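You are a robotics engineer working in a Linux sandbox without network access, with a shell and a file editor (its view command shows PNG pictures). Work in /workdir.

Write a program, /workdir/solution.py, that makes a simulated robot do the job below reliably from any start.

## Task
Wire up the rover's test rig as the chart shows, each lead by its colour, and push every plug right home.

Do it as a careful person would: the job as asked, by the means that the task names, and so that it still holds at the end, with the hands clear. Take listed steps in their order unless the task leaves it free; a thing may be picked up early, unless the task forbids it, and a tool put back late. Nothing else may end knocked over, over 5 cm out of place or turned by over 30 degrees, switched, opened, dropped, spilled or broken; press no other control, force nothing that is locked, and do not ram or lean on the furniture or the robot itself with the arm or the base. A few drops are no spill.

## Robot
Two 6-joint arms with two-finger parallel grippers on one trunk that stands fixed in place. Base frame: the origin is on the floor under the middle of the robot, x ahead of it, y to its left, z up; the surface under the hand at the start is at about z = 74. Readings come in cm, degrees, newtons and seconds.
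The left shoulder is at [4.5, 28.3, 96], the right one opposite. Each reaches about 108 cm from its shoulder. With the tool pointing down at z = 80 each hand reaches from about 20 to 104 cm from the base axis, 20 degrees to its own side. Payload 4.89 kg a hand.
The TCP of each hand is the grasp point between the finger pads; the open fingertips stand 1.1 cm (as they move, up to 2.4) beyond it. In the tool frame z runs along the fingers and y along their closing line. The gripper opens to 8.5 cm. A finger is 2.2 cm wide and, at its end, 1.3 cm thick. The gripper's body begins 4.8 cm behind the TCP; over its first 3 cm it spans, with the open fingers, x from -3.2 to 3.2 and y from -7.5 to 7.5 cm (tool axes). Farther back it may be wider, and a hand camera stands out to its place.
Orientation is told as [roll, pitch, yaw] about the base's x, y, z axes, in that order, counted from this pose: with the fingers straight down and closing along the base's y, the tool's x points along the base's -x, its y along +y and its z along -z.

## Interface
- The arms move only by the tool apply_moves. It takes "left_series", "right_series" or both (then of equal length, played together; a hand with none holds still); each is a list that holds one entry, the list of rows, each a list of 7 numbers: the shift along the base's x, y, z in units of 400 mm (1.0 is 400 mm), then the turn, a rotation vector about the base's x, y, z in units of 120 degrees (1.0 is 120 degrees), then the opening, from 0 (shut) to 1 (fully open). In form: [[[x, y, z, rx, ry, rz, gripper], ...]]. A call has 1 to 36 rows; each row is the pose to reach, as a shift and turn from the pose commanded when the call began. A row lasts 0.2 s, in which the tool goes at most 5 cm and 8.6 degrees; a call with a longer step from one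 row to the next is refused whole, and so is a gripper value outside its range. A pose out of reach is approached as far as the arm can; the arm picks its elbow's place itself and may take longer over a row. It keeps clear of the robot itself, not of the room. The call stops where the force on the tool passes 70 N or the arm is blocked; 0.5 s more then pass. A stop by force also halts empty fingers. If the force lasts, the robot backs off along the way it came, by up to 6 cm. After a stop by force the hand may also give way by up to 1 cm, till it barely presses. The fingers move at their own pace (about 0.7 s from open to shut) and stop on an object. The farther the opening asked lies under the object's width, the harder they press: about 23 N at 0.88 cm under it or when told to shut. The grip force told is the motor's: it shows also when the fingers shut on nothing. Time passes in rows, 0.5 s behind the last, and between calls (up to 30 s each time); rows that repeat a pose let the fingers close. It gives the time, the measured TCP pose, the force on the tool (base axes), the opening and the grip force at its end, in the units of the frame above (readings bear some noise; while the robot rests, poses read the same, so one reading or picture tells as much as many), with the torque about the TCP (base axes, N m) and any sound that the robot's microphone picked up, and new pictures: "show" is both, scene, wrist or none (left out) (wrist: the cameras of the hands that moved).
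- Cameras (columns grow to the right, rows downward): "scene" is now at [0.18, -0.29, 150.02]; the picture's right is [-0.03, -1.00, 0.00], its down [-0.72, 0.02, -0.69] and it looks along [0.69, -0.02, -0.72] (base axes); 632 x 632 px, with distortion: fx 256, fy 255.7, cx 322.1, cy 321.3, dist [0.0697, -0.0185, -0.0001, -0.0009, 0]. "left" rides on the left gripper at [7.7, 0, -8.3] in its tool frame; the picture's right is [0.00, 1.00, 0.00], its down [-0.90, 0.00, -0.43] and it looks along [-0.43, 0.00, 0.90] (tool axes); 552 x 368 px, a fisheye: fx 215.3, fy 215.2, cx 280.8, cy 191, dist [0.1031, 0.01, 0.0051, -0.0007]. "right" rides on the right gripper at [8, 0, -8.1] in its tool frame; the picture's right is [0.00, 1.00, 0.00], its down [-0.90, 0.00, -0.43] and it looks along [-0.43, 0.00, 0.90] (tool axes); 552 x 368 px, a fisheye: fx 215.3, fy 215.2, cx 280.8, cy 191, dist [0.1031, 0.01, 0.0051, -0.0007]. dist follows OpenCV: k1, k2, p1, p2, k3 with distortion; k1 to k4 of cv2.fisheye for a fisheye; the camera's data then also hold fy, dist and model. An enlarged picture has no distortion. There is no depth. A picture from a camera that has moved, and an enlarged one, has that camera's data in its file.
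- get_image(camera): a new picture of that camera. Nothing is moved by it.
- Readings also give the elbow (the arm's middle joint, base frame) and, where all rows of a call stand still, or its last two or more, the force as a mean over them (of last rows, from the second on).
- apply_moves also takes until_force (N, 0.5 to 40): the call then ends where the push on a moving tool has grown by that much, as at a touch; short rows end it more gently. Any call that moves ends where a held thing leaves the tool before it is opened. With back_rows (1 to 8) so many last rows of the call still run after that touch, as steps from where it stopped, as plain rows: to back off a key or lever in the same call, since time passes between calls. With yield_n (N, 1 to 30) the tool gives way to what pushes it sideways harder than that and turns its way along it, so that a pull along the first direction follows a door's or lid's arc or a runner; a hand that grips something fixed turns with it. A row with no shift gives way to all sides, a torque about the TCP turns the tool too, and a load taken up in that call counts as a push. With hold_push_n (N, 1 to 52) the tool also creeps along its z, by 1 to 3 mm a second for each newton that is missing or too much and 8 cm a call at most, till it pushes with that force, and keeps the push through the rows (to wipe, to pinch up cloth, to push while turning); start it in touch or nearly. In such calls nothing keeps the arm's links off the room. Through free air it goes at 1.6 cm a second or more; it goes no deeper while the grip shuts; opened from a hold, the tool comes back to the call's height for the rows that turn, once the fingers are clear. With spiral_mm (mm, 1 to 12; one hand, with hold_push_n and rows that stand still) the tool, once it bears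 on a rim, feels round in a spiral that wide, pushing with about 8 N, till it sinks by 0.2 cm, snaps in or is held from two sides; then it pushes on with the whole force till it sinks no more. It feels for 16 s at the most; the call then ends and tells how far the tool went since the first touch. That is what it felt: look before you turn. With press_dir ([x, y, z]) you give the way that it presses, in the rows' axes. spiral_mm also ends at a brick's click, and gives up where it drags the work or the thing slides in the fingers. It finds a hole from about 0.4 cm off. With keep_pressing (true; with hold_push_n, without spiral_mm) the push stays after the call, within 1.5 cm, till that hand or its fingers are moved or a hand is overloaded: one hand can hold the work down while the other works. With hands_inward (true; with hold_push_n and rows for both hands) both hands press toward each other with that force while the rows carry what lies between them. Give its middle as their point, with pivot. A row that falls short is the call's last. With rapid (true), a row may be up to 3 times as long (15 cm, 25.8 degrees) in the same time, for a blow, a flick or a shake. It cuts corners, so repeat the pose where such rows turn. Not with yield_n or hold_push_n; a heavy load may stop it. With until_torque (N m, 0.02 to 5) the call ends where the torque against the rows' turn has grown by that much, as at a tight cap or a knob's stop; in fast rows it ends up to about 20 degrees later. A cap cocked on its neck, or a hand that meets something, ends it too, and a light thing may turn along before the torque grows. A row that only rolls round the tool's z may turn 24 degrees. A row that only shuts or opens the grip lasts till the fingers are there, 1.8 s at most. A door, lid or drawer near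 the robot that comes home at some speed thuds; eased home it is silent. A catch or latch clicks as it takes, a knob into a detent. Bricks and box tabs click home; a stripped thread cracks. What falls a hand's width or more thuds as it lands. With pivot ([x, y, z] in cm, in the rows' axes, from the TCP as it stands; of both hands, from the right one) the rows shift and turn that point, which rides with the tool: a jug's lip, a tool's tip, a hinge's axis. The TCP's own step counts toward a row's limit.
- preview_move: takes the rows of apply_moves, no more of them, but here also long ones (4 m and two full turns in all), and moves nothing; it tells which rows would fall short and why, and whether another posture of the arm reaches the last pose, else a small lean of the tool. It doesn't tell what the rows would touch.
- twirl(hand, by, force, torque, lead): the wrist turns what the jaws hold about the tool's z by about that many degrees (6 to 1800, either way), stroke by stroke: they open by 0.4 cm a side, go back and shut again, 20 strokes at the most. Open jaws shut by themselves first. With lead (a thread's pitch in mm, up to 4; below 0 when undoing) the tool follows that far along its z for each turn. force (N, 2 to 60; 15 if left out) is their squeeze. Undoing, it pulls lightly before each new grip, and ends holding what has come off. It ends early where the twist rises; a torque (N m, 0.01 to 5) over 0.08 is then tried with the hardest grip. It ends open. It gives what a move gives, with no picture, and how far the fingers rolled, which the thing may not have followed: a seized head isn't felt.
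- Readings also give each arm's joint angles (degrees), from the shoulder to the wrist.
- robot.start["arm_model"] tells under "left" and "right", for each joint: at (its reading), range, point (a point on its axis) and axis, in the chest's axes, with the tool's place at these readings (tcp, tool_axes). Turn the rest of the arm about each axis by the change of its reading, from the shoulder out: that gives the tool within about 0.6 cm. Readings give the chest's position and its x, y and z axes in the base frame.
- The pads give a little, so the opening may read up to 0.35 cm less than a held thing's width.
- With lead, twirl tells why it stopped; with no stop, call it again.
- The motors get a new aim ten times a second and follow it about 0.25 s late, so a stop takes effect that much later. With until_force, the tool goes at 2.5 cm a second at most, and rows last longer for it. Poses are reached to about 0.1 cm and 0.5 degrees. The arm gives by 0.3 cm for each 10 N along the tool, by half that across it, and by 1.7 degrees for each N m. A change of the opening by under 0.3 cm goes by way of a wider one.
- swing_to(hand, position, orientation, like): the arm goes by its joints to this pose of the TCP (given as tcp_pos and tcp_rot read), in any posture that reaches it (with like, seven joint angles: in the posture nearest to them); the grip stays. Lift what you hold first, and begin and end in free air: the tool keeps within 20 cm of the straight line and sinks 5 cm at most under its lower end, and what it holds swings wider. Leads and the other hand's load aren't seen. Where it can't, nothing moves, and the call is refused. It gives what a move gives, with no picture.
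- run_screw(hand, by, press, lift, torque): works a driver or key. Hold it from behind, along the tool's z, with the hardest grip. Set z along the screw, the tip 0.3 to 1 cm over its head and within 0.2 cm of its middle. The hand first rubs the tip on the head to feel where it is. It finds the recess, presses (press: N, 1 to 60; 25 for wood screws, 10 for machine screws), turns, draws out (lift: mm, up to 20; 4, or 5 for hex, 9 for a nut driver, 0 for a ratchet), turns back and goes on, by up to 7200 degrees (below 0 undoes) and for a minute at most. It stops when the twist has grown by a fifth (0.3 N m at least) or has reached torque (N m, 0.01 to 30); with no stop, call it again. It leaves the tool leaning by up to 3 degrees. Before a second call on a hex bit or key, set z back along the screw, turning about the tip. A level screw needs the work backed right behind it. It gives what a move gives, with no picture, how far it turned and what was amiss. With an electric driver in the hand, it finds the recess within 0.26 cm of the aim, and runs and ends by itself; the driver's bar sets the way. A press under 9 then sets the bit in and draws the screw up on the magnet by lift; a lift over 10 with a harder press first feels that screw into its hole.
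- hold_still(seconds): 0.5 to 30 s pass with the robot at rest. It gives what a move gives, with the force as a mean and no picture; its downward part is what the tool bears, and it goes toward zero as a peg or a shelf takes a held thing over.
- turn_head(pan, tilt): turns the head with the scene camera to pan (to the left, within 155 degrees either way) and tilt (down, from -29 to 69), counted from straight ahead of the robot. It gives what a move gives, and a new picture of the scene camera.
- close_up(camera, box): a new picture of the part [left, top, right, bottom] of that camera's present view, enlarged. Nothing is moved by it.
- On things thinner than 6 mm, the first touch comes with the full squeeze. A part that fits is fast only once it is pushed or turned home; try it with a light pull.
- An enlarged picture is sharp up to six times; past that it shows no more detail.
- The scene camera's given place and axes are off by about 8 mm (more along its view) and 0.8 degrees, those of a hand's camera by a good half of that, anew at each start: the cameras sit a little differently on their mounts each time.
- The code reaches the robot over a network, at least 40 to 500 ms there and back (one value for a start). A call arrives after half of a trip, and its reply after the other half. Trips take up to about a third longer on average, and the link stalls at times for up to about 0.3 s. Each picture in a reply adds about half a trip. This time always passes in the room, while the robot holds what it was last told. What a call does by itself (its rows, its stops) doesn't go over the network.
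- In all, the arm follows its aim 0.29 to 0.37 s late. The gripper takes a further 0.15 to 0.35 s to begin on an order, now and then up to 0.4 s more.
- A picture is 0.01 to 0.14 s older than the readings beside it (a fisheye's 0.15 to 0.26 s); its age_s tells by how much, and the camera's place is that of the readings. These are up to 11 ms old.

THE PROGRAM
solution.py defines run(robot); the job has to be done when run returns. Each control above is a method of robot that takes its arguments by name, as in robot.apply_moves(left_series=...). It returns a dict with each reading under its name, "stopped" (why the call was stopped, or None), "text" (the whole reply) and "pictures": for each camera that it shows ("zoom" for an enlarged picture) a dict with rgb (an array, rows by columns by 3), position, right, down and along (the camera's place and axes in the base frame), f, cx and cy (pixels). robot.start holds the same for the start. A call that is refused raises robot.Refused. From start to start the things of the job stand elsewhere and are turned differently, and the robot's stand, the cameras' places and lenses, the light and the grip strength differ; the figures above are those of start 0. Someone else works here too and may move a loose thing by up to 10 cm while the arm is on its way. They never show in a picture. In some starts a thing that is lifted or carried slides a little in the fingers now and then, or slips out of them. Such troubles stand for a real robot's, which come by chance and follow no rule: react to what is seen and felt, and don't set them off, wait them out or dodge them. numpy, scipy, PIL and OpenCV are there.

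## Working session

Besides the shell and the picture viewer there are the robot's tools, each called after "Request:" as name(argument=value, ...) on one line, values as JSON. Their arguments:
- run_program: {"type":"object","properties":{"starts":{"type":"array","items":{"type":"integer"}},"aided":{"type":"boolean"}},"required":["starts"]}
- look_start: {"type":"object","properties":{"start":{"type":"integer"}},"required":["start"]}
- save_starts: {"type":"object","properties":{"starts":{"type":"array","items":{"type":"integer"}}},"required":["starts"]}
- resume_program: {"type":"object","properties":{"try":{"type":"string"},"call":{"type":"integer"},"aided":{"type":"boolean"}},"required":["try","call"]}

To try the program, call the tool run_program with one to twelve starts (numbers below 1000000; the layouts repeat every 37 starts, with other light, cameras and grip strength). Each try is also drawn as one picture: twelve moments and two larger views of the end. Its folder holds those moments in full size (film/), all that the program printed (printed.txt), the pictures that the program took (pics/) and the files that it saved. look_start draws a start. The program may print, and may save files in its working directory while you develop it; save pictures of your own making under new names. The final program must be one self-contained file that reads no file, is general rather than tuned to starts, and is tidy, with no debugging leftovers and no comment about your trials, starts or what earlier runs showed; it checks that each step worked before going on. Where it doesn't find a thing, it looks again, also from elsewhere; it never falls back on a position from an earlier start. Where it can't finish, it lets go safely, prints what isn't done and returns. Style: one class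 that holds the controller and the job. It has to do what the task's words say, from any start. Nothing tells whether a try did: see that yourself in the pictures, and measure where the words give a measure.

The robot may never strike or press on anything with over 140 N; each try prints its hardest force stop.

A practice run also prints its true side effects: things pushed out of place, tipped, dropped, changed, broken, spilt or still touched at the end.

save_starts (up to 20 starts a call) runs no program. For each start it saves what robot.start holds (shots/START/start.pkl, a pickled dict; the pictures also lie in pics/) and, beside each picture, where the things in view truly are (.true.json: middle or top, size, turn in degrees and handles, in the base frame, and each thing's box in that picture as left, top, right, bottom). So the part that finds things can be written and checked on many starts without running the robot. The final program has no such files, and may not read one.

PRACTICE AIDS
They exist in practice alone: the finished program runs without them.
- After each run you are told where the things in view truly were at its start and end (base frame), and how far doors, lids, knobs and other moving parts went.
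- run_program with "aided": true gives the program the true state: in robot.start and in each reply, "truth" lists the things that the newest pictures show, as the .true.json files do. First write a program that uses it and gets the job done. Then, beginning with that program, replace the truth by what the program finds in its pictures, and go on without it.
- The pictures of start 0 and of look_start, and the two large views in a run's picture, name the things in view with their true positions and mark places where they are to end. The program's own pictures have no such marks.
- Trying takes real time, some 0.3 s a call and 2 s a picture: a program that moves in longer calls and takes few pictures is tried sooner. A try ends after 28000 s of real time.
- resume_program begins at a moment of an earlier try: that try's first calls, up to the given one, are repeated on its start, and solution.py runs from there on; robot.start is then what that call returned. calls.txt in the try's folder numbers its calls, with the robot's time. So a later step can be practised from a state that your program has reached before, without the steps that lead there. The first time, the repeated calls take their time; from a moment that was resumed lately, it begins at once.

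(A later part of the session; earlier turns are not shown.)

```bash
cd /workdir; ls runs | sed 's/.*start//' | sort -n | uniq | tr '\n' ' '; echo; ls shots | sort -n | tr '\n' ' '; echo; python3 -c "
for s in [7001,7010,7020,7030,7040,7050,7060]: print(s, s%37)"
```

```text
0 1 2 3 4 5 6 7 8 9 10 11 12 13 14 15 16 17 18 19 20 21 22 23 24 25 26 27 28 29 30 31 40 41 43 44 45 46 49 50 51 52 53 54 55 68 74 75 76 77 78 79 81 82 84 85 87 88 90 91 93 105 111 112 113 114 115 117 119 120 121 123 124 125 128 142 161 179 198 216 222 223 224 226 227 229 230 232 234 237 240 241 253 262 290 300 340 380 1012 1019 1057 1095 1110 1111 1112 1113 1114 1115 1116 1117 1118 1119 1120 1121 1122 1123 1124 1125 1126 1127 1128 1129 1130 1131 1132 1133 1134 1135 1136 1137 1138 1139 1140 1141 1171 1209 1247 1285 1323 1361 1399 2227 2243 2251 3330 3333 3339 3342 3349 3350 3352 3356 3357 3358 3360 3361 4443 4447 4449 4460 4462 4466 4471 4497 4508 4545 4582 4619 5553 5559 5560 5564 5567 5571 5575 5581 5596 5618 5633 5670 
0 1 2 3 4 5 6 7 8 9 10 11 12 13 14 15 16 17 18 19 31 
7001 8
7010 17
7020 27
7030 0
7040 10
7050 20
7060 30
```

```bash
cd /workdir; sed -n 420,850p solution.py
```

```text
    for height in np.maximum(tail[2] * (1 - np.arange(0.5, length + 0.1, 0.5) / 7), 0.2):
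        longer = []
        for score, course in courses:
            place, yaw = course[-1]
            angles = np.radians(yaw + bends)
            ends = points(place[0] - 0.5 * np.cos(angles), place[1] - 0.5 * np.sin(angles), height)
            gains = read(plan, image, ends) - (bends / 30)**2
            longer += [(score + gain, course + [(end, yaw + bend)]) for gain, end, bend in zip(gains, ends, bends)]
        distinct = {(*np.round(course[-1][0] / 0.2), course[-1][1] // 9): (score, course)
                    for score, course in sorted(longer, key=lambda entry: entry[0])}
        courses = sorted(distinct.values(), key=lambda entry: -entry[0])[:150]
    return [(place, (yaw + 180) % 360 - 180) for place, yaw in courses[0][1]]


def far_end(plan, plug):
    """A guess at the unseen plug at the other end of this one's lead: just beyond where the cable is last seen."""
    course = trace_cable(plan, plug, CABLE)
    own = read(plan, plan['tint'][plug['colour']], np.array([place for place, _ in course]))
    place, yaw = course[np.argmax(np.cumsum(own - 0.3))]
    place = put(points(-2.5, 0, BODY[2]), place, yaw)
    return dict(colour=plug['colour'], place=np.minimum(place, [-2, np.inf, np.inf]), yaw=yaw % 360 - 180, score=0)


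def outgoing_strand(plan, colour):
    """Place and yaw of a lead's cable where it runs off the near side of a plan view, if one strand alone does so."""
    rows = plan['cable'][colour][np.int32((np.array([-24, -26, -28.5]) - plan['low'][0]) / plan['cell'])] > 0.3
    if (np.diff(rows[:2]).sum(1) != 2).any() or not rows[2].any():
        return None
    inner, outer = (plan['grid'][0, row, 1].mean() for row in rows[:2])
    return points(-25, (inner + outer) / 2, 0.2), np.degrees(np.arctan2(inner - outer, 2))


def distance(plug, other):
    return np.linalg.norm(plug['place'] - other['place'])


def slack(place, yaw, gap, solids):
    """How far fingers that come down round a place, with this yaw and opening, stay from the rig and from solid points."""
    local = abs((solids - place) @ turn(yaw=yaw))
    from_rig_face = -place[0] - abs(turn(yaw=yaw)[0, :2]) @ [1.6, 3.1 + gap / 2]
    return np.maximum(local[:, 0] - 1.1, local[:, 1] - 1.3 - gap / 2).min(initial=from_rig_face)


def crowding(socket, plug):
    """How much a plug in this socket threatens to hem in a loose plug, which may yet be dragged a few cm."""
    x, y, _ = plug['place']
    closely_set = abs(SOCKETS[socket]) < 10
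    return (1 + closely_set) * ramp(x, -16, -8) * np.exp(-((y - SOCKETS[socket]) / 4.5)**2)


def covering(socket, plug):
    """How likely the cable from this socket, with both of its ends plugged in, is to run over a loose plug."""
    back = np.arange(4, 19, 0.5)
    drift = (SOCKETS[PARTNER[socket]] - SOCKETS[socket]) * np.interp(back, [5, 10, 16, 19], [0, 0.08, 0.27, 0.5])
    local = abs((points(-back, SOCKETS[socket] + drift, 0) - plug['place']) @ turn(yaw=plug['yaw']))
    clear = np.maximum(local[:, 0] - 1.8, local[:, 1] - 2.0)
    return np.max(0.5 - 0.5 * np.tanh(clear / np.interp(back, [6, 10, 16], [0.6, 1.2, 3])))


class Wiring:
    """Plugs each lead of the test rig into the two sockets that the chart gives for its colour."""

    def __init__(self, robot):
        self.robot = robot
        self.state = dict(robot.start)
        self.grip = {hand: 1.0 for hand in SIDE}
        self.heard = ''
        self.rig = np.zeros(4)
        self.mount = {camera: np.zeros(6) for camera in ('left', 'right', 'scene')}
        self.lens = {camera: self.as_view(picture) for camera, picture in robot.start['pictures'].items()}
        self.eye = {}
        for hand in SIDE:
            place, axes = self.pose(hand)
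            self.eye[hand] = ((self.lens[hand]['position'] - place) @ axes, self.lens[hand]['axes'] @ axes)
        self.sightings = []
        self.grey = {}
        self.table = None
        self.plugs = {}
        self.seated = set()
        self.failures = dict.fromkeys(SOCKETS, 0)
        self.misses = dict.fromkeys(SOCKETS, 0)
        self.drawn = dict.fromkeys(SOCKETS, 0)

    # Moving

    def in_rig(self, place):
        return (np.asarray(place, float) - self.rig[:3]) @ turn(yaw=self.rig[3])

    def pose(self, hand):
        axes = turn(yaw=-self.rig[3]) @ turn(*self.state[hand + '_tcp_rot']) @ DOWNWARD
        return self.in_rig(self.state[hand + '_tcp_pos']), axes

    def gap(self, hand):
        return self.state[hand + '_finger_gap']

    def force(self, hand):
        return np.array(self.state[hand + '_contact_force']) @ turn(yaw=self.rig[3])

    def reach_left(self, hand, place, axes):
        """By how many cm a hand could reach beyond this pose, or by how many degrees turn beyond it."""
        axis = np.add(self.robot.start['arm_model'][hand]['point'][0], self.robot.start['chest position'])
        x, y, _ = np.transpose(place - WRIST * axes[:, 2] - self.in_rig(axis))
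        return np.minimum(REACH - np.hypot(x, y), 160 - abs(heading(axes) - np.degrees(np.arctan2(y, x))))

    def choose_hand(self, *poses):
        """The hand and the least lean that reach all these (place, yaw) pairs, or None."""
        for lean in (0, 7, 14):
            spare = {hand: min(self.reach_left(hand, place, tool_axes(yaw, lean)) for place, yaw in poses)
                     for hand in SIDE}
            if max(spare.values()) > 0:
                return max(spare, key=spare.get), lean
        return None

    def play(self, hand, rows, **options):
        """Play rows of shift, turn and opening; tell whether they ran to their end."""
        to_base = turn(yaw=self.rig[3])
        for first in range(0, len(rows), 36):
            part = np.array(rows[first:first + 36], float)
            before = np.array(rows[first - 1], float) if first else np.zeros(7)
            spin = Rotation.from_rotvec(part[:, 3:6], degrees=True) * Rotation.from_rotvec(-before[3:6], degrees=True)
            part[:, :3] = (part[:, :3] - before[:3]) @ to_base.T / 40
            part[:, 3:6] = spin.as_rotvec(degrees=True) @ to_base.T / 120
            reply = self.robot.apply_moves(**{hand + '_series': [part.tolist()]}, **options)
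            self.state.update(reply)
            self.heard += ''.join(line for line in reply['text'].split('\n') if line.startswith('heard'))
            if reply['stopped']:
                return False
        return True

    def move(self, hand, *path, axes=None, gap=None, step=3.0, rest=0, **options):
        """Go through the points of a path in straight lines, turning to the given axes on its longest leg."""
        place, now = self.pose(hand)
        if gap is not None:
            self.grip[hand] = gap / 8.5
        spin = np.zeros(3) if axes is None else Rotation.from_matrix(axes @ now.T).as_rotvec(degrees=True)
        corners = np.array([place, *(path or [place])], float) - place
        legs = np.diff(corners, axis=0)
        turning = int(np.argmax(np.linalg.norm(legs * [1, 1, 0.01], axis=1)))
        rows = []
        for k, leg in enumerate(legs):
            count = np.ceil(max(1, np.linalg.norm(leg) / step, np.linalg.norm(spin) / 7 * (k == turning)))
            rows += [[*(corners[k] + share * leg), *(spin * np.clip(k - turning + share, 0, 1)), self.grip[hand]]
                     for share in np.arange(1, count + 1) / count]
        return self.play(hand, rows + rows[-1:] * rest, **options)

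    def shift(self, hand, by, **options):
        return self.move(hand, self.pose(hand)[0] + by, **options)

    def settle(self, hand, place, axes):
        """Take out what a move has left undone; tell whether the hand is there."""
        for _ in range(4):
            now, now_axes = self.pose(hand)
            miss = np.linalg.norm(place - now)
            if miss > 1.5 or (miss < 0.07 and Rotation.from_matrix(axes @ now_axes.T).magnitude() < 0.008):
                break
            self.move(hand, place, axes=axes, step=0.5, rest=1)
        return np.linalg.norm(place - self.pose(hand)[0]) < 0.3

    def travel(self, hand, place, axes, height=10.0, **options):
        """Go to a pose, keeping at least so high over the table on the way."""
        if abs(heading(axes) - heading(self.pose(hand)[1])) > 170:
            self.move(hand, axes=tool_axes())
        ends = [end + (height - end[2]) * UP for end in (self.pose(hand)[0], place) if end[2] < height - 0.1]
        return self.move(hand, *ends, place, axes=axes, **options)

    def park(self, hand):
        place = self.in_rig([52.0, 46.0 * SIDE[hand], TABLE_Z + 26])
        if np.linalg.norm(place - self.pose(hand)[0]) > 2:
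            self.travel(hand, place, tool_axes(), height=14, step=4.5)

    def take_hand(self, hand):
        """Leave the space over the table to one hand."""
        for other in SIDE:
            if other != hand:
                self.park(other)

    # Looking

    @staticmethod
    def as_view(picture):
        u, _, v = np.linalg.svd(np.array([picture['right'], picture['down'], picture['along']], float))
        return dict(picture, axes=u @ v, position=np.array(picture['position'], float))

    def whole_view(self, camera):
        return self.as_view(self.robot.get_image(camera=camera)['pictures'][camera])

    def close_up(self, camera, places):
        """An enlarged picture that holds the given points, in the base frame and with the camera's given pose."""
        lens = from_rig(self.lens[camera], self.rig)
        if camera in SIDE:
            (place, axes), (offset, own) = self.pose(camera), self.eye[camera]
            lens.update(position=place + axes @ offset, axes=own @ axes.T)
        pixels = project(remount(lens, self.mount[camera]), places)
        size = np.array(lens['rgb'].shape[1::-1])
        low = np.clip(pixels.min(0), 0, size - 30)
        high = np.clip(pixels.max(0), low + 30, size)
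        reply = self.robot.close_up(camera=camera, box=[int(edge) for edge in (*low, *high)])
        return self.as_view(reply['pictures']['zoom'])

    def look(self, camera, places):
        return from_rig(remount(self.close_up(camera, places), self.mount[camera]), self.rig)

    def look_at_grip(self, hand):
        place, axes = self.pose(hand)
        return self.look(hand, place + np.array([[-4.2, 0, -1], [3.2, 0, 2.3], [0, 2.4, 2], [0, -2.4, 2]]) @ axes.T)

    # Finding the rig

    def find_rig(self):
        """Look for the rig with the head, turning it if need be, till the rig has been found and measured."""
        for pan in (None, 0, 25, -25):
            if pan is not None:
                self.lens['scene'] = self.as_view(self.robot.turn_head(pan=pan, tilt=45)['pictures']['scene'])
            rough = spot_rig(self.whole_view('scene'))
            if rough is not None and self.measure_rig(rough):
                return True
        return False

    def measure_rig(self, rough):
        """Measure the rig's pose, from ever closer, together with the way each camera sits on its mount."""
        self.rig, self.mount, self.sightings = rough, dict.fromkeys(self.mount, np.zeros(6)), []
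        self.aim('left', 2, 0, -20, 0, 38)
        nearer = spot_rig(self.whole_view('left'))
        if nearer is not None and np.linalg.norm(nearer[:2] - rough[:2]) < 12:
            self.rig = nearer
        if not all(map(self.calibrate, SIDE)) or len({socket for *_, seen in self.sightings for socket in seen}) < 8:
            return False
        head = self.lens['scene']
        true, seen = (head['axes'] @ (rig[:3] - head['position']) for rig in (self.rig, rough))
        self.mount['scene'] = np.r_[0, 0, 0, np.degrees(np.cross(true, seen) / (true @ seen))]
        self.sight('scene', [mouth('GPS unit') + 4 * LEFT, mouth('12 V unit') - 4 * LEFT], 3.6, 0.08)
        return True

    def aim(self, hand, along, roll, pitch, yaw, away):
        """Point a hand's camera at the rig's face, so far along it to the hand's side. Gives points that frame the view."""
        side, (offset, own) = SIDE[hand], self.eye[hand]
        axes = turn(roll * side, pitch, yaw * side) @ DOWNWARD
        right, down, ahead = own @ axes.T
        target = np.array([0, along * side, SOCKET_Z])
        self.travel(hand, target - away * ahead - axes @ offset, axes, height=8, rest=2)
        return target + 0.55 * away * np.array([right, -right, down, -down])

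    def calibrate(self, hand):
        seen = 0
        for viewpoint in VIEWPOINTS:
            seen += self.sight(hand, self.aim(hand, *viewpoint), 1.2 if seen else 3.2)
        self.park(hand)
        return seen >= 4

    def sight(self, camera, places, reach, least=0.25):
        """Find sockets in a new picture, and fit the rig's pose and the cameras' mounts to all that were seen."""
        picture = self.close_up(camera, places)
        found = find_sockets(from_rig(remount(picture, self.mount[camera]), self.rig), reach, least)
        if len(found) < (4 if reach > 1.5 else 2):
            return False
        sightings = self.sightings + [(camera, picture, found)]
        split = lambda x: dict(zip(self.mount, x[4:].reshape(-1, 6)))

        def misfit(x):
            errors = [project(from_rig(remount(view, split(x)[name]), x[:4]), [*map(mouth, seen)]) - [*seen.values()]
                      for name, view, seen in sightings]
            return np.r_[np.concatenate(errors).ravel(), 0.5 * x[4:], 0.3 * (x[2] - TABLE_Z)]

        rough = least_squares(misfit, np.concatenate([self.rig, *self.mount.values()])).x
        fitted = least_squares(misfit, rough, loss='cauchy', f_scale=0.7).x
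        if abs(split(fitted)[camera] / [1, 1, 2, 1, 1, 1]).max() > (2 if camera in SIDE else 4):
            return False
        self.rig, self.mount, self.sightings = fitted[:4], split(fitted), sightings
        return True

    # Finding the plugs

    def survey(self):
        """Map the table from the head, with both hands out of the way, and tell each empty socket its plug."""
        self.take_hand(None)
        view = self.look('scene', points([0, 0, -26, -26], [34, -42, 34, -42], 0))
        self.table = plan_view(view, (-33, -48), (0, 40), 0.125)
        self.grey = self.grey or dict.fromkeys(SIDE, self.table['grey'])
        last_seen = [dict(self.plugs[socket], score=0) for socket in self.loose() if self.plugs[socket].get('score')]
        self.seated = {socket for socket in sorted(self.seated)
                       if looks_filled(view, self.table['grey'], socket) or self.inspect(socket)}
        self.plugs = {}
        for colour in CHART:
            found = find_plugs(self.table, colour, self.seated)
            if len(found) < len(self.empty(colour)):
                found += self.search(colour) + [plug for plug in last_seen if plug['colour'] == colour]
                found.sort(key=lambda plug: -plug['score'])
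                found = found[:1] + [plug for plug in found if distance(plug, found[0]) > 1.5]
            self.pair_up(colour, found)

    def search(self, colour):
        """Look for a lead's loose plugs with the hands, from over each part of the table."""
        found = []
        for along in (22, 6, -12, -30):
            middle = np.array([-13.0, along, 0])
            hand, lean = self.choose_hand((middle, 0)) or (None, 0)
            if hand:
                self.take_hand(hand)
                self.travel(hand, middle + [5, 0, 22], tool_axes(0, lean), gap=8.5, step=4.5, rest=2)
                view = self.look(hand, put(zone((-15, 13), (-15, 15), 0, 2), middle, 0))
                plan = plan_view(view, middle[:2] - [20, 16], middle[:2] + [13, 16], 0.1)
                found += find_plugs(plan, colour, self.seated)
        return found

    def empty(self, colour):
        return [socket for socket in CHART[colour] if socket not in self.seated]

    def loose(self):
        return [socket for socket in self.plugs if socket not in self.seated]

    def pair_up(self, colour, found):
        """Share a lead's loose plugs out among its empty sockets, so that it doesn't cross itself."""
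        self.plugs.update({socket: dict(colour=colour, place=seat(socket), yaw=0.0)
                           for socket in CHART[colour] if socket in self.seated})
        sockets = self.empty(colour)
        found = sorted(found[:len(sockets)], key=lambda plug: -plug['place'][1])
        if len(found) == 1:
            sockets.sort(key=lambda socket: abs(SOCKETS[socket] - found[0]['place'][1]))
        self.plugs.update(zip(sockets, found))
        for socket in sockets:
            if socket not in self.plugs and PARTNER[socket] in self.plugs:
                self.plugs[socket] = far_end(self.table, self.plugs[PARTNER[socket]])

    # Planning. A cable that is laid over a loose plug, or a plug close beside it, keeps the fingers from it.

    def solids(self, *sockets):
        """Points of all plugs but those for these sockets, with the stiff ends of the seated ones' cables."""
        body, tail = zone((-1.5, 1.5), (-0.9, 0.9), 0, 0.3), lambda length: zone((-length, 2.3), (-0.3, 0.3), 0, 0.3)
        shapes = [put(np.vstack([body, tail(3.7 if name in self.seated else 2.4)]), plug['place'], plug['yaw'])
                  for name, plug in self.plugs.items() if name not in sockets]
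        return np.vstack([np.empty((0, 3)), *shapes])

    def best_grip(self, socket):
        """The place and yaw at which the fingers have most room round a loose plug, and the room they have."""
        plug, solids, offers = self.plugs[socket], self.solids(socket), []
        for along, across, twist in GRIPS:
            place, yaw = plug['place'] + turn(yaw=plug['yaw']) @ [along, across, 0], facing(plug['yaw']) + twist
            room = slack(place, yaw, OPEN, solids)
            offers.append((min(room, 0.3) + 0.2 * along - 0.4 * abs(across) - 0.012 * abs(twist), place, yaw, room))
        return max(offers, key=lambda offer: offer[0])[1:]

    def hemmed_in(self, socket):
        return self.best_grip(socket)[2] < -0.1

    def way_along(self, socket):
        """The nearest free point on a plug's axis from which open fingers meet only loose plugs on their way to it."""
        plug, solids, fixed = self.plugs[socket], self.solids(socket), self.solids(*self.loose())
        for along in sorted(np.arange(-3.5, 5.1, 0.25), key=lambda along: max(along, -2 * along)):
            entry, yaw = plug['place'] + along * turn(yaw=plug['yaw'])[:, 0], facing(plug['yaw'])
            path = np.linspace(entry, plug['place'], 6)
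            if slack(entry, yaw, OPEN, solids) > 0.2 and all(slack(place, yaw, OPEN, fixed) > 0 for place in path):
                return entry
        return None

    def harm(self, first, later):
        """What speaks against plugging in the lead of one colour before that of another."""
        own, others = ([self.plugs[name] for name in self.loose() if LEAD[name] == colour] for colour in (first, later))
        cost = sum(crowding(socket, plug) + 0.5 * covering(socket, plug) for socket in self.empty(first) for plug in others)
        for plug in own:
            cost += 0.6 * ramp(cables_at(self.table, plug)[later][0], 0.2, 0.7)
            cost += 0.3 * sum(distance(plug, other) < 3.2 for other in others)
        return cost + 0.2 * min(self.failures[socket] for socket in CHART[first]) + 2 - len(own)

    def risk_to_partner(self, socket):
        """How likely a lead's other end is to be hemmed in once this end is plugged in."""
        if PARTNER[socket] not in self.loose():
            return 0
        plug, other = self.plugs[socket], self.plugs[PARTNER[socket]]
        push = (SOCKETS[socket] - plug['place'][1]) * np.sign(other['place'][1] - plug['place'][1])
        return (sum(crowding(name, other) for name in self.seated | {socket}) + 0.5 * ramp(other['place'][0], -7, -4)
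                + 0.08 * max(push, 0))

    def next_socket(self):
        """The socket to fill next, or None. A lead that is begun or troublesome is finished before any other."""
        hopeful = [socket for socket in self.loose() if self.failures[socket] < 18]
        begun = [socket for socket in hopeful if PARTNER[socket] in self.seated or self.failures[socket] > 3]
        if begun or not hopeful:
            return max(begun, key=self.failures.get, default=None)
        colours = [colour for colour in CHART if set(CHART[colour]).intersection(hopeful)]
        harms = {pair: self.harm(*pair) for pair in permutations(colours, 2)}
        order = min(permutations(colours), key=lambda order: sum(harms[pair] for pair in combinations(order, 2)))
        return min((socket for socket in hopeful if LEAD[socket] == order[0]),
                   key=lambda name: self.risk_to_partner(name) + 0.3 * self.hemmed_in(name) + 0.1 * self.failures[name])

    def endangered(self, socket):
        """A loose plug near the rig that should be drawn back before this socket is filled, or None."""
        for name in sorted(self.loose(), key=lambda name: -self.plugs[name]['place'][0]):
            plug = self.plugs[name]
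            risk = (self.risk_to_partner(socket) if name == PARTNER[socket]
                    else sum(crowding(empty, plug) for empty in self.empty(LEAD[socket])))
            if name != socket and plug['place'][0] > -8 and risk > 0.3 and self.drawn[name] < 3:
                return name
        return None

    def strayed(self):
        """An empty socket whose lead runs from its other socket off the table's near side, or None."""
        for socket in map(PARTNER.get, sorted(self.seated)):
            unseen = socket not in self.seated and self.plugs.get(socket, {}).get('score', 0) < 0.6
            if unseen and self.drawn[socket] < 6 and outgoing_strand(self.table, LEAD[socket]):
                return socket
        return None

    def free_spot(self, socket, yaw, hand, lean):
        """A clear place on the table for this socket's plug, within this hand's reach and one's for the socket."""
        plug = self.plugs[socket]
        spots = zone((-20, -9), (-40, 32), BODY[2], 1.0)
        clutter = np.max(list(around(self.table, plug, 'tint').values()), axis=0)
        room = zone((-2.5, 3.0), (-3.2, 3.2), 0.4, 0.2) @ turn(yaw=yaw).T
        cost = 12 * read(self.table, clutter, spots[:, None] * [1, 1, 0] + room).mean(1)
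        cost += 0.04 * np.linalg.norm(spots - plug['place'], axis=1) + 0.02 * np.linalg.norm(spots - seat(socket), axis=1)
        cost += 10 * (self.reach_left(hand, spots, tool_axes(yaw, lean)) < 0)
        cost += 2 * np.array([self.choose_hand((spot, yaw), (seat(socket), 0)) is None for spot in spots])
        if PARTNER[socket] in self.plugs:
            apart = spots - self.plugs[PARTNER[socket]]['place']
            cost += 0.5 * np.maximum(np.linalg.norm(apart, axis=1) - 26, 0)
            cost += ramp(apart[:, 1] * np.sign(SOCKETS[socket] - SOCKETS[PARTNER[socket]]), 5, 0)
        return spots[np.argmin(cost)]

    # Handling a plug

    def overlook(self, hand, lean, place, yaw, height):
        """A hand's view of the table at and behind a place, from so high over it, and the plan view of that."""
        self.take_hand(hand)
        self.travel(hand, place + height * UP, tool_axes(yaw, lean), height=9, gap=OPEN, step=4.5, rest=2)
        view = self.look(hand, put(height * points([0.47, -1.53, 0, 0], [0, 0, 0.88, -0.88], 0), place, yaw))
        plan = plan_view(view, place[:2] - 1.65 * height, place[:2] + 1.65 * height, 0.007 * height)
        self.grey[hand] = plan['grey']
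        return view, plan

    def hover(self, hand, lean, socket):
        """Look at a loose plug from close above and note how it lies now. Gives the plan view and if it shows the plug."""
```

```bash
cd /workdir; sed -n 850,1260p solution.py
```

```text
        """Look at a loose plug from close above and note how it lies now. Gives the plan view and if it shows the plug."""
        for _ in range(3):
            plug = self.plugs[socket]
            yaw = facing(plug['yaw'])
            view, plan = self.overlook(hand, lean, plug['place'], yaw, 8.5)
            found = min(find_plugs(plan, plug['colour'], self.seated), key=lambda one: distance(one, plug), default=None)
            if found is None or distance(found, plug) > 4:
                return plan, self.refine(hand, plug, view, [0.4, 0.4, 0, 0, 0, 6])
            self.plugs[socket] = found
            if distance(found, plug) < 1.2 and abs(facing(found['yaw']) - yaw) < 20:
                self.refine(hand, found, view, [0.2, 0.2, 0, 0, 0, 4])
                return plan, True
        return plan, False

    def refine(self, hand, plug, view, spread):
        """Measure a lying plug's place and yaw on its outline, seen from behind. Tell whether the view shows that."""
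        if facing(plug['yaw']) != plug['yaw']:
            return False
        fit = fit_plug(view, plug['colour'], self.grey[hand], plug['place'], turn(yaw=plug['yaw']), spread)
        if fit['fit'] > 0.48:
            plug.update(place=fit['place'], yaw=plug['yaw'] + fit['change'][5], score=fit['fit'])
        return fit['fit'] > 0.48

    def lower(self, hand, place, axes, clearance, gap):
        """Bring the fingertips down over a point till they are so high above the table. Tell whether they got there."""
        goal = tips_at(place, axes, clearance)
        if self.pose(hand)[0][2] > goal[2] + 2:
            above = goal + 2.8 * UP
            if self.travel(hand, above, axes, height=min(self.pose(hand)[0][2], 9), gap=gap, step=0.5, until_force=8):
                self.settle(hand, above, axes)
        if np.linalg.norm((self.pose(hand)[0] - goal)[:2]) < 0.5 and np.linalg.norm(self.force(hand)) < 6:
            self.move(hand, goal, axes=axes, gap=gap, step=0.4, until_force=4)
        if np.linalg.norm(self.pose(hand)[0] - goal) > 0.45:
            self.let_go(hand, gap)
            return False
        return True

    def pinch(self, hand, place, axes, clearance, gap=OPEN):
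        """Shut the fingers round a point, with their tips so high above the table."""
        return self.lower(hand, place, axes, clearance, gap) and self.move(hand, gap=0)

    def holds(self, hand):
        return 1.55 < self.gap(hand) < 1.9

    def let_go(self, hand, gap=OPEN):
        """Open the fingers and lift them clear, giving way to a cable that hangs on them till it drops off."""
        self.move(hand, gap=gap)
        for _ in range(5):
            risen = self.shift(hand, (18 - self.pose(hand)[0][2]) * UP, step=0.5, rest=2, until_force=3)
            place, pull = self.pose(hand)[0], self.force(hand) * [1, 1, 0]
            if np.linalg.norm(pull) > 2 or (not risen and place[2] > 7):
                pull += AHEAD * (place[0] < -7)
                self.shift(hand, 2 * pull / max(np.linalg.norm(pull), 1), step=0.4, until_force=3)
            elif risen:
                break

    def lay_down(self, hand, place, axes):
        """Carry the held plug over a place, lower it till it touches the table and let go."""
        if self.gap(hand) > 1:
            self.travel(hand, place * [1, 1, 0] + 6.5 * UP, axes, height=6.5, step=0.5, until_force=6)
            self.shift(hand, (tips_at(place, axes, 0.15) - self.pose(hand)[0]) * UP, step=0.3, until_force=3)
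        self.let_go(hand)

    def topple(self, hand, lean, socket):
        """Lay a plug that was grasped on its edge down flat, each time the other way, as its cable may twist it back."""
        spot = self.free_spot(socket, 0, hand, lean)
        self.travel(hand, spot + 6 * UP, tool_axes(0, lean), height=6.5, step=0.5, until_force=6)
        self.move(hand, axes=turn(roll=46 * (-1)**self.failures[socket]) @ tool_axes(0, lean))
        self.shift(hand, -6 * UP, step=0.4, until_force=3)
        self.shift(hand, 0.5 * UP)
        self.move(hand, gap=2.4)
        self.shift(hand, 4 * UP - 5 * self.pose(hand)[1][:, 2])

    def tow(self, hand, lean, socket):
        """Draw a plug by its own cable away from the rig and the other plugs. Each new try takes hold farther from it."""
        plug, solids = self.plugs[socket], self.solids(socket)
        behind = put(points(-5, 0, 0), plug['place'], facing(plug['yaw']))
        _, plan = self.overlook(hand, lean, behind, facing(plug['yaw']), 12.5)
        own, others = plan['tint'][plug['colour']], foreign(plan, plug['colour'])
        fingers = zone((-1.2, 1.2), (-1.9, 1.9), 0)
        flanks, between = fingers[abs(fingers[:, 1]) > 0.6], fingers[abs(fingers[:, 1]) < 0.8]
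        choices = []
        for k, (place, yaw) in list(enumerate(trace_cable(plan, plug, 17)))[3:]:
            on = lambda image, shape: read(plan, image, put(shape + place[2] * UP, place, yaw)).mean()
            cost = (10 * on(others, between) + 14 * max(on(others, fingers + lift * UP) for lift in (0, 2.5))
                    + 5 * on(own, flanks) + 2 * (1 - on(own, zone((-1, 1), (0, 0), 0)))
                    + 0.04 * abs(k - 14 * (self.failures[socket] % 3)))
            reached = self.reach_left(hand, place, tool_axes(facing(yaw, 100), lean)) > 0
            if reached and cost < 5 and slack(place, yaw, 1.4, solids) > 0.2:
                choices.append((cost, k, place, yaw))
        _, k, place, yaw = min(choices, default=(None,) * 4)
        if choices and self.pinch(hand, place, tool_axes(facing(yaw, 100), lean), 0.06, gap=1.1):
            if self.gap(hand) > 0.1:
                self.pull(hand, socket, yaw, np.clip(plug['place'][0] + 11.5 + 0.1 * k, 4.5, 9))
            self.drop_cable(hand)

    def drop_cable(self, hand):
        """Let go of a pinched cable, opening wide just over the lying plugs, as a bent cable jams in a narrow gap."""
        self.shift(hand, (3.9 - self.pose(hand)[0][2]) * UP, gap=1.4, step=0.4, until_force=3)
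        self.let_go(hand, gap=5)

    def reel_in(self, socket):
        """Draw a lead's end that has gone over the table's near edge back towards its socket."""
        self.drawn[socket] += 1
        place, yaw = outgoing_strand(self.table, LEAD[socket])
        hand, lean = self.choose_hand((place, yaw)) or (None, 0)
        if hand:
            self.take_hand(hand)
            self.travel(hand, place + 9 * UP, tool_axes(yaw, lean), gap=1.4, step=4.5, rest=2)
            if self.pinch(hand, place, tool_axes(yaw, lean), 0.06, gap=1.4):
                root = SOCKETS[PARTNER[socket]]
                goal = points(-12, root + np.copysign(17, SOCKETS[socket] - root), 6)
                self.move(hand, self.pose(hand)[0] + 3.5 * UP, goal, step=0.4, until_force=8)
                self.drop_cable(hand)

    def pull(self, hand, socket, yaw, length):
        """Pull a pinched cable that lies at this yaw backward, and aside to where its plug has room."""
        place, solids = self.plugs[socket]['place'], self.solids(socket)
        homeward = np.sign(SOCKETS[socket] - place[1])
        aside = max(np.arange(-4, 4.1, 0.5) * homeward,
                    key=lambda by: min(slack(place + by * LEFT, 0, OPEN, solids), 1) - 0.1 * abs(by) + 0.03 * by * homeward)
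        here, axes = self.pose(hand)
        swing = -np.clip(yaw / 2, -25, 25)
        start, back = here + UP + aside * LEFT, -length * turn(yaw=np.clip(yaw, -90, 90) + swing)[:, 0]
        self.move(hand, here + UP, start + 0.4 * back, start + back, axes=turn(yaw=swing) @ axes, step=0.4, until_force=4)

    def brush(self, hand, lean, socket, plan):
        """Come down beside the cables that run over a plug, and push them aside with the backs of the opening fingers."""
        plug, height = self.plugs[socket], 2 * BODY[2] + 0.17
        middle, yaw, _ = self.best_grip(socket)
        entry = plug['place'] + turn(yaw=plug['yaw']) @ way_in(plan, plug, self.solids(socket))
        self.move(hand, gap=0)
        if not self.lower(hand, entry, tool_axes(yaw, lean), height, 0):
            return False
        self.move(hand, tips_at(middle, tool_axes(yaw, lean), height), gap=0, step=0.15, until_force=4)
        self.move(hand, gap=OPEN)
        self.refine(hand, plug, self.look_at_grip(hand), [0.5, 0.4, 0, 0, 0, 8])
        middle, yaw, _ = self.best_grip(socket)
        self.settle(hand, tips_at(middle, tool_axes(yaw, lean), height), tool_axes(yaw, lean))
        return True

    def plough(self, hand, lean, socket):
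        """Come down open in line with a plug and go along it, pushing off the loose plugs that lie close beside it."""
        plug = self.plugs[socket]
        axes = tool_axes(facing(plug['yaw']), lean)
        if not self.lower(hand, self.way_along(socket), axes, 0.48, OPEN):
            return False
        for name in self.loose():
            if name != socket and distance(self.plugs[name], plug) < 6:
                del self.plugs[name]
        for _ in range(4):
            aim = plug['place']
            self.move(hand, tips_at(aim, axes, 0.48), step=0.2, until_force=4)
            self.refine(hand, plug, self.look_at_grip(hand), [1.2, 0.3, 0, 0, 0, 8])
            if np.linalg.norm(plug['place'] - aim) < 0.35:
                break
        return True

    def shed_cable(self, hand, lean, plug):
        """Pinch a plug anew, sliding down close along its sides, so that a cable beside it ends up under a fingertip."""
        height, axes = 2 * BODY[2] + 0.25, self.pose(hand)[1]
        self.move(hand, gap=OPEN)
        self.shift(hand, (tips_at(plug['place'], axes, height) - self.pose(hand)[0]) * UP, step=0.4)
        self.move(hand, gap=2.05)
        self.refine(hand, plug, self.look_at_grip(hand), [0.4, 0.4, 0, 0, 0, 8])
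        axes = tool_axes(facing(plug['yaw']), lean)
        self.settle(hand, tips_at(plug['place'], axes, height), axes)
        return self.pinch(hand, plug['place'], axes, 0.48, gap=2.05)

    def grasp(self, hand, lean, socket):
        """Take a loose plug by its body, and give how it sits in the fingers. If that fails, free it for later."""
        plan, seen = self.hover(hand, lean, socket)
        plug, hemmed = self.plugs[socket], self.hemmed_in(socket)
        self.misses[socket] += 1
        if not seen or (hemmed and self.way_along(socket) is None) or self.misses[socket] > 2:
            if seen or self.misses[socket] > 1:
                self.misses[socket] = 0
                self.tow(hand, lean, socket)
            return None
        tangled = hemmed or np.max(list(cables_at(plan, plug).values())) > 0.3
        if tangled and not (self.plough(hand, lean, socket) if hemmed else self.brush(hand, lean, socket, plan)):
            return None
        middle, yaw, _ = self.best_grip(socket)
        if not self.pinch(hand, middle, tool_axes(yaw, lean), 0.48 if tangled else 0.14):
            return None
        if 1.9 <= self.gap(hand) < 2.4 and not self.shed_cable(hand, lean, plug):
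            return None
        place, axes = self.pose(hand)
        held = ((plug['place'] - place) @ axes * [1, 0, 1], tool_axes(0, lean).T)
        if 1.05 < self.gap(hand) <= 1.55:
            self.topple(hand, lean, socket)
            return None
        if self.holds(hand) and facing(plug['yaw']) == plug['yaw']:
            view = self.look_at_grip(hand)
            gripped = dict(plug, place=place + axes @ held[0], yaw=heading(axes))
            burdened = tangled and under_cable(view, self.grey[hand], gripped)
            held = None if burdened else self.refit(hand, plug['colour'], held, view)
        if not held or not self.holds(hand):
            self.let_go(hand)
            return None
        if tangled:
            back = place + 0.3 * UP - 2.5 * turn(yaw=plug['yaw'])[:, 0]
            self.move(hand, place + 0.3 * UP, back, step=0.4, until_force=3)
        self.misses[socket] = 0
        return held

    def draw_back(self, socket):
        """Tow a loose plug away from the rig."""
        self.drawn[socket] += 1
        hand, lean = self.choose_hand((self.plugs[socket]['place'], facing(self.plugs[socket]['yaw']))) or (None, 0)
        if hand and self.hover(hand, lean, socket)[1]:
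            self.tow(hand, lean, socket)

    def fetch(self, socket):
        """Take a loose plug to its socket, or to a better place if it can't go there at once. Tell if it is home."""
        lying = (self.plugs[socket]['place'], facing(self.plugs[socket]['yaw']))
        direct = self.choose_hand(lying, (seat(socket), 0))
        hand, lean = direct or self.choose_hand(lying) or (None, 0)
        if self.failures[socket] % 4 == 3:
            lean = 14  # a plug that its cable tips nose-up can only be brought level by a hand that leans
        held = hand and self.grasp(hand, lean, socket)
        if held:
            plug, axes = self.plugs[socket], self.pose(hand)[1]
            if abs(plug['yaw']) > 120 and PARTNER[socket] in self.seated:
                # Slack ahead of the plug would get in front of the sockets, so the lead is drawn out straight first.
                self.travel(hand, points(-38, SOCKETS[PARTNER[socket]], 6.7), axes, height=6.7, step=0.5, until_force=3)
            yaw = 0 if facing(plug['yaw']) == plug['yaw'] else np.copysign(55, plug['yaw'])
            if yaw or not direct or not self.insert(hand, socket, held):
                self.lay_down(hand, self.free_spot(socket, yaw, hand, lean), turn(yaw=yaw - plug['yaw']) @ axes)
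        return socket in self.seated

    # Plugging in

    def refit(self, hand, colour, held, view):
        """How the plug sits in the fingers now, given how it sat before: its place and axes in the tool's frame."""
        place, axes = self.pose(hand)
        expected = (place + axes @ held[0], axes @ held[1])
        fit = fit_plug(view, colour, self.grey[hand], *expected, [0.2, 0.15, 0, 0, 0, 0])
        slid = fit_plug(view, colour, self.grey[hand], *expected, [0.5, 0.12, 0.6, 0, 22, 0])
        if slid['fit'] > fit['fit'] + 0.08 or abs(fit['change'][0]) > 0.3:
            fit = slid
        return ((fit['place'] - place) @ axes, axes.T @ fit['axes']) if fit['fit'] > 0.45 else None

    def insert(self, hand, socket, held):
        """Carry the held plug to its socket and push it home. If that fails, the plug stays clear of the socket."""
        colour, target = LEAD[socket], mouth(socket)
        before = lambda gap: target - (BODY[0] + TIP[colour] + gap) * AHEAD - held[1].T @ held[0]
        if not self.travel(hand, before(1.6), held[1].T, height=6.7, step=0.5, until_force=6):
            return False
        for attempt in range(4):
            self.settle(hand, before(1.6), held[1].T)
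            view = self.look_at_grip(hand)
            held = self.holds(hand) and self.refit(hand, colour, held, view)
            if not held or not -0.15 < held[1][2, 0] < 0.5:
                return False
            seen = find_socket(view, socket, 0.45)
            if seen is not None:
                target = mouth(socket) + (seen - mouth(socket)) * [0, 1, 0.5]
            gap = 0.4 if attempt else 0.3
            self.move(hand, before(gap), axes=held[1].T, step=0.5, until_force=8)
            if not self.settle(hand, before(gap), held[1].T):
                return False
            self.heard = ''
            if attempt:
                ahead = turn(yaw=self.rig[3]) @ AHEAD
                self.move(hand, rest=2, hold_push_n=17, spiral_mm=5, press_dir=ahead.tolist())
            else:
                self.move(hand, before(-TIP[colour] - 0.5), step=0.15, until_force=16)
            place, axes = self.pose(hand)
            depth = (place + axes @ (held[0] + held[1][:, 0] * (BODY[0] + TIP[colour])))[0]
            if ('snap' in self.heard or depth > 0.55) and self.press_home(hand):
                self.let_go(hand)
                self.seated.add(socket)
                self.failures = {name: min(count, 12) * (name != socket) for name, count in self.failures.items()}
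                return True
            self.shift(hand, -1.8 * AHEAD, step=0.3)
            self.move(hand, before(1.6), axes=held[1].T, step=0.5)
        return False

    def press(self, hand, push):
        """Push the held plug against its stop with this force, and take the load off it again."""
        self.shift(hand, 1.5 * AHEAD, step=0.1, until_force=max(4, push + min(self.force(hand)[0], 0)))
        for _ in range(2):
            if np.linalg.norm(self.force(hand)) > 2.5:
                self.shift(hand, self.force(hand) * [0.015, 0.015, 0.025], rest=1)

    def press_home(self, hand):
        """Press the held plug harder till it snaps in, and once more after that. Tell if it snapped."""
        for push in (20, 26, 32):
            snapped = 'snap' in self.heard
            self.press(hand, push)
            if snapped:
                break
        return 'snap' in self.heard

    def inspect(self, socket):
        """Look at the plug in a socket. Gives its pose and how that differs from home, or None if it has come out."""
        hand, _ = self.choose_hand((seat(socket), 0))
        self.take_hand(hand)
        self.travel(hand, seat(socket) + [-2.5, 0, 6.5], tool_axes(0, 28), height=11, gap=OPEN, step=4.5, rest=2)
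        view = self.look(hand, seat(socket) + points([2.5, -6, 0, 0], [0, 0, 3.5, -3.5], 0))
        fit = fit_plug(view, LEAD[socket], self.grey[hand], seat(socket), np.eye(3),
                       [0.4, 0.12, 0.05, 0, 6, 5], pivot=BODY[0])
        return fit if fit['fit'] > 0.4 and find_socket(view, socket, 0.3, 0.7) is None else None

    def is_home(self, socket, tolerance):
        fit = self.inspect(socket)
        if not fit:
            self.seated.discard(socket)
        return fit and fit['change'][0] > -tolerance and (abs(fit['change'][4:]) < [6.3, 2.5]).all()

    def push_again(self, socket, anew):
        """Push the plug in a socket against its stop. If it had come loose, or if so asked, plug it in anew."""
        fit = self.inspect(socket)
        hand, lean = self.choose_hand((seat(socket), 0))
        if not fit or not self.pinch(hand, (fit['place'] + seat(socket)) / 2, tool_axes(0, lean), fit['place'][2] - 0.5):
            return
        if self.gap(hand) < 1:
            self.seated.discard(socket)
            self.let_go(hand)
            return
        before = self.pose(hand)[0]
        self.press(hand, 22)
        place, axes = self.pose(hand)
        was_loose = fit['change'][0] < -0.15 and (place - before)[0] > 0.25
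        if not anew and not was_loose:
            self.let_go(hand)
        elif self.pull_out(hand, socket) and not self.insert(hand, socket, ((seat(socket) - place) @ axes, axes.T)):
            self.lay_down(hand, self.free_spot(socket, 0, hand, lean), tool_axes(0, lean))

    def pull_out(self, hand, socket):
        """Draw the held plug out of its socket and tell if it came. If it doesn't, leave it there pushed home."""
        if self.shift(hand, -3 * AHEAD, step=0.2, until_force=30):
            self.seated.discard(socket)
            return True
        self.press(hand, 24)
        self.let_go(hand)
        return False

    def unplug(self, socket):
        """Take a plug out of its socket again and lay it down."""
        hand, lean = self.choose_hand((seat(socket), 0))
        self.take_hand(hand)
        self.travel(hand, seat(socket) + 7 * UP, tool_axes(0, lean), gap=OPEN, step=4.5, rest=2)
        if self.pinch(hand, seat(socket), tool_axes(0, lean), SOCKET_Z - 0.5) and self.pull_out(hand, socket):
            self.lay_down(hand, self.free_spot(socket, 0, hand, lean), tool_axes(0, lean))

    def in_the_way(self, socket):
        """Another plug that has to make way because this socket's plug can't be got past it, or None."""
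        hemmed = self.hemmed_in(socket)
        if self.failures[socket] % 6 < (3 if hemmed else 5):
            return None
        away = {name: distance(plug, self.plugs[socket]) for name, plug in self.plugs.items() if name != socket}
        near = [name for name in away if away[name] < (7 if name in self.seated else 4 * hemmed)]
        return min(near, key=away.get, default=None)

    # The job

    def secure(self):
        """Push every plug once more, as work beside it may have eased it out, and look at each. Tell if none came out."""
        doubtful = plugged = [socket for socket in SOCKETS if socket in self.seated]
        for anew in (False, True, True):
            for socket in doubtful:
                self.push_again(socket, anew)
            doubtful = [socket for socket in plugged if socket in self.seated
                        and not self.is_home(socket, 0.28 if anew and socket in doubtful else 0.19)]
            if not doubtful or not self.seated.issuperset(plugged):
                return self.seated.issuperset(plugged)
        self.seated.difference_update(doubtful)
        return True

    def wire(self):
        for _ in range(90):
            self.survey()
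            socket = self.next_socket()
            if self.strayed():
                self.reel_in(self.strayed())
            elif socket is None:
                if self.secure():
                    return
            elif self.endangered(socket):
                self.draw_back(self.endangered(socket))
            elif self.in_the_way(socket):
                other = self.in_the_way(socket)
                (self.unplug if other in self.seated else self.fetch)(other)
                self.failures[socket] += 1
            elif not self.fetch(socket):
                self.failures[socket] += 1

    def do_job(self):
        try:
            self.take_hand(None)
            if self.find_rig():
                self.wire()
            else:
                print('The rig was not found.')
        except self.robot.Refused as refusal:
            print('A move was refused:', refusal)
        for hand in SIDE:
            if self.grip[hand] == 0:
                self.shift(hand, (2.6 - self.pose(hand)[0][2]) * UP, step=0.4, until_force=3)
                self.let_go(hand)
            self.park(hand)
        missing = [f'{LEAD[socket]} lead in {socket}' for socket in SOCKETS if socket not in self.seated]
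        print('Not done: ' + ', '.join(missing) if missing else 'All ten plugs are home.')


def run(robot):
    Wiring(robot).do_job()
```

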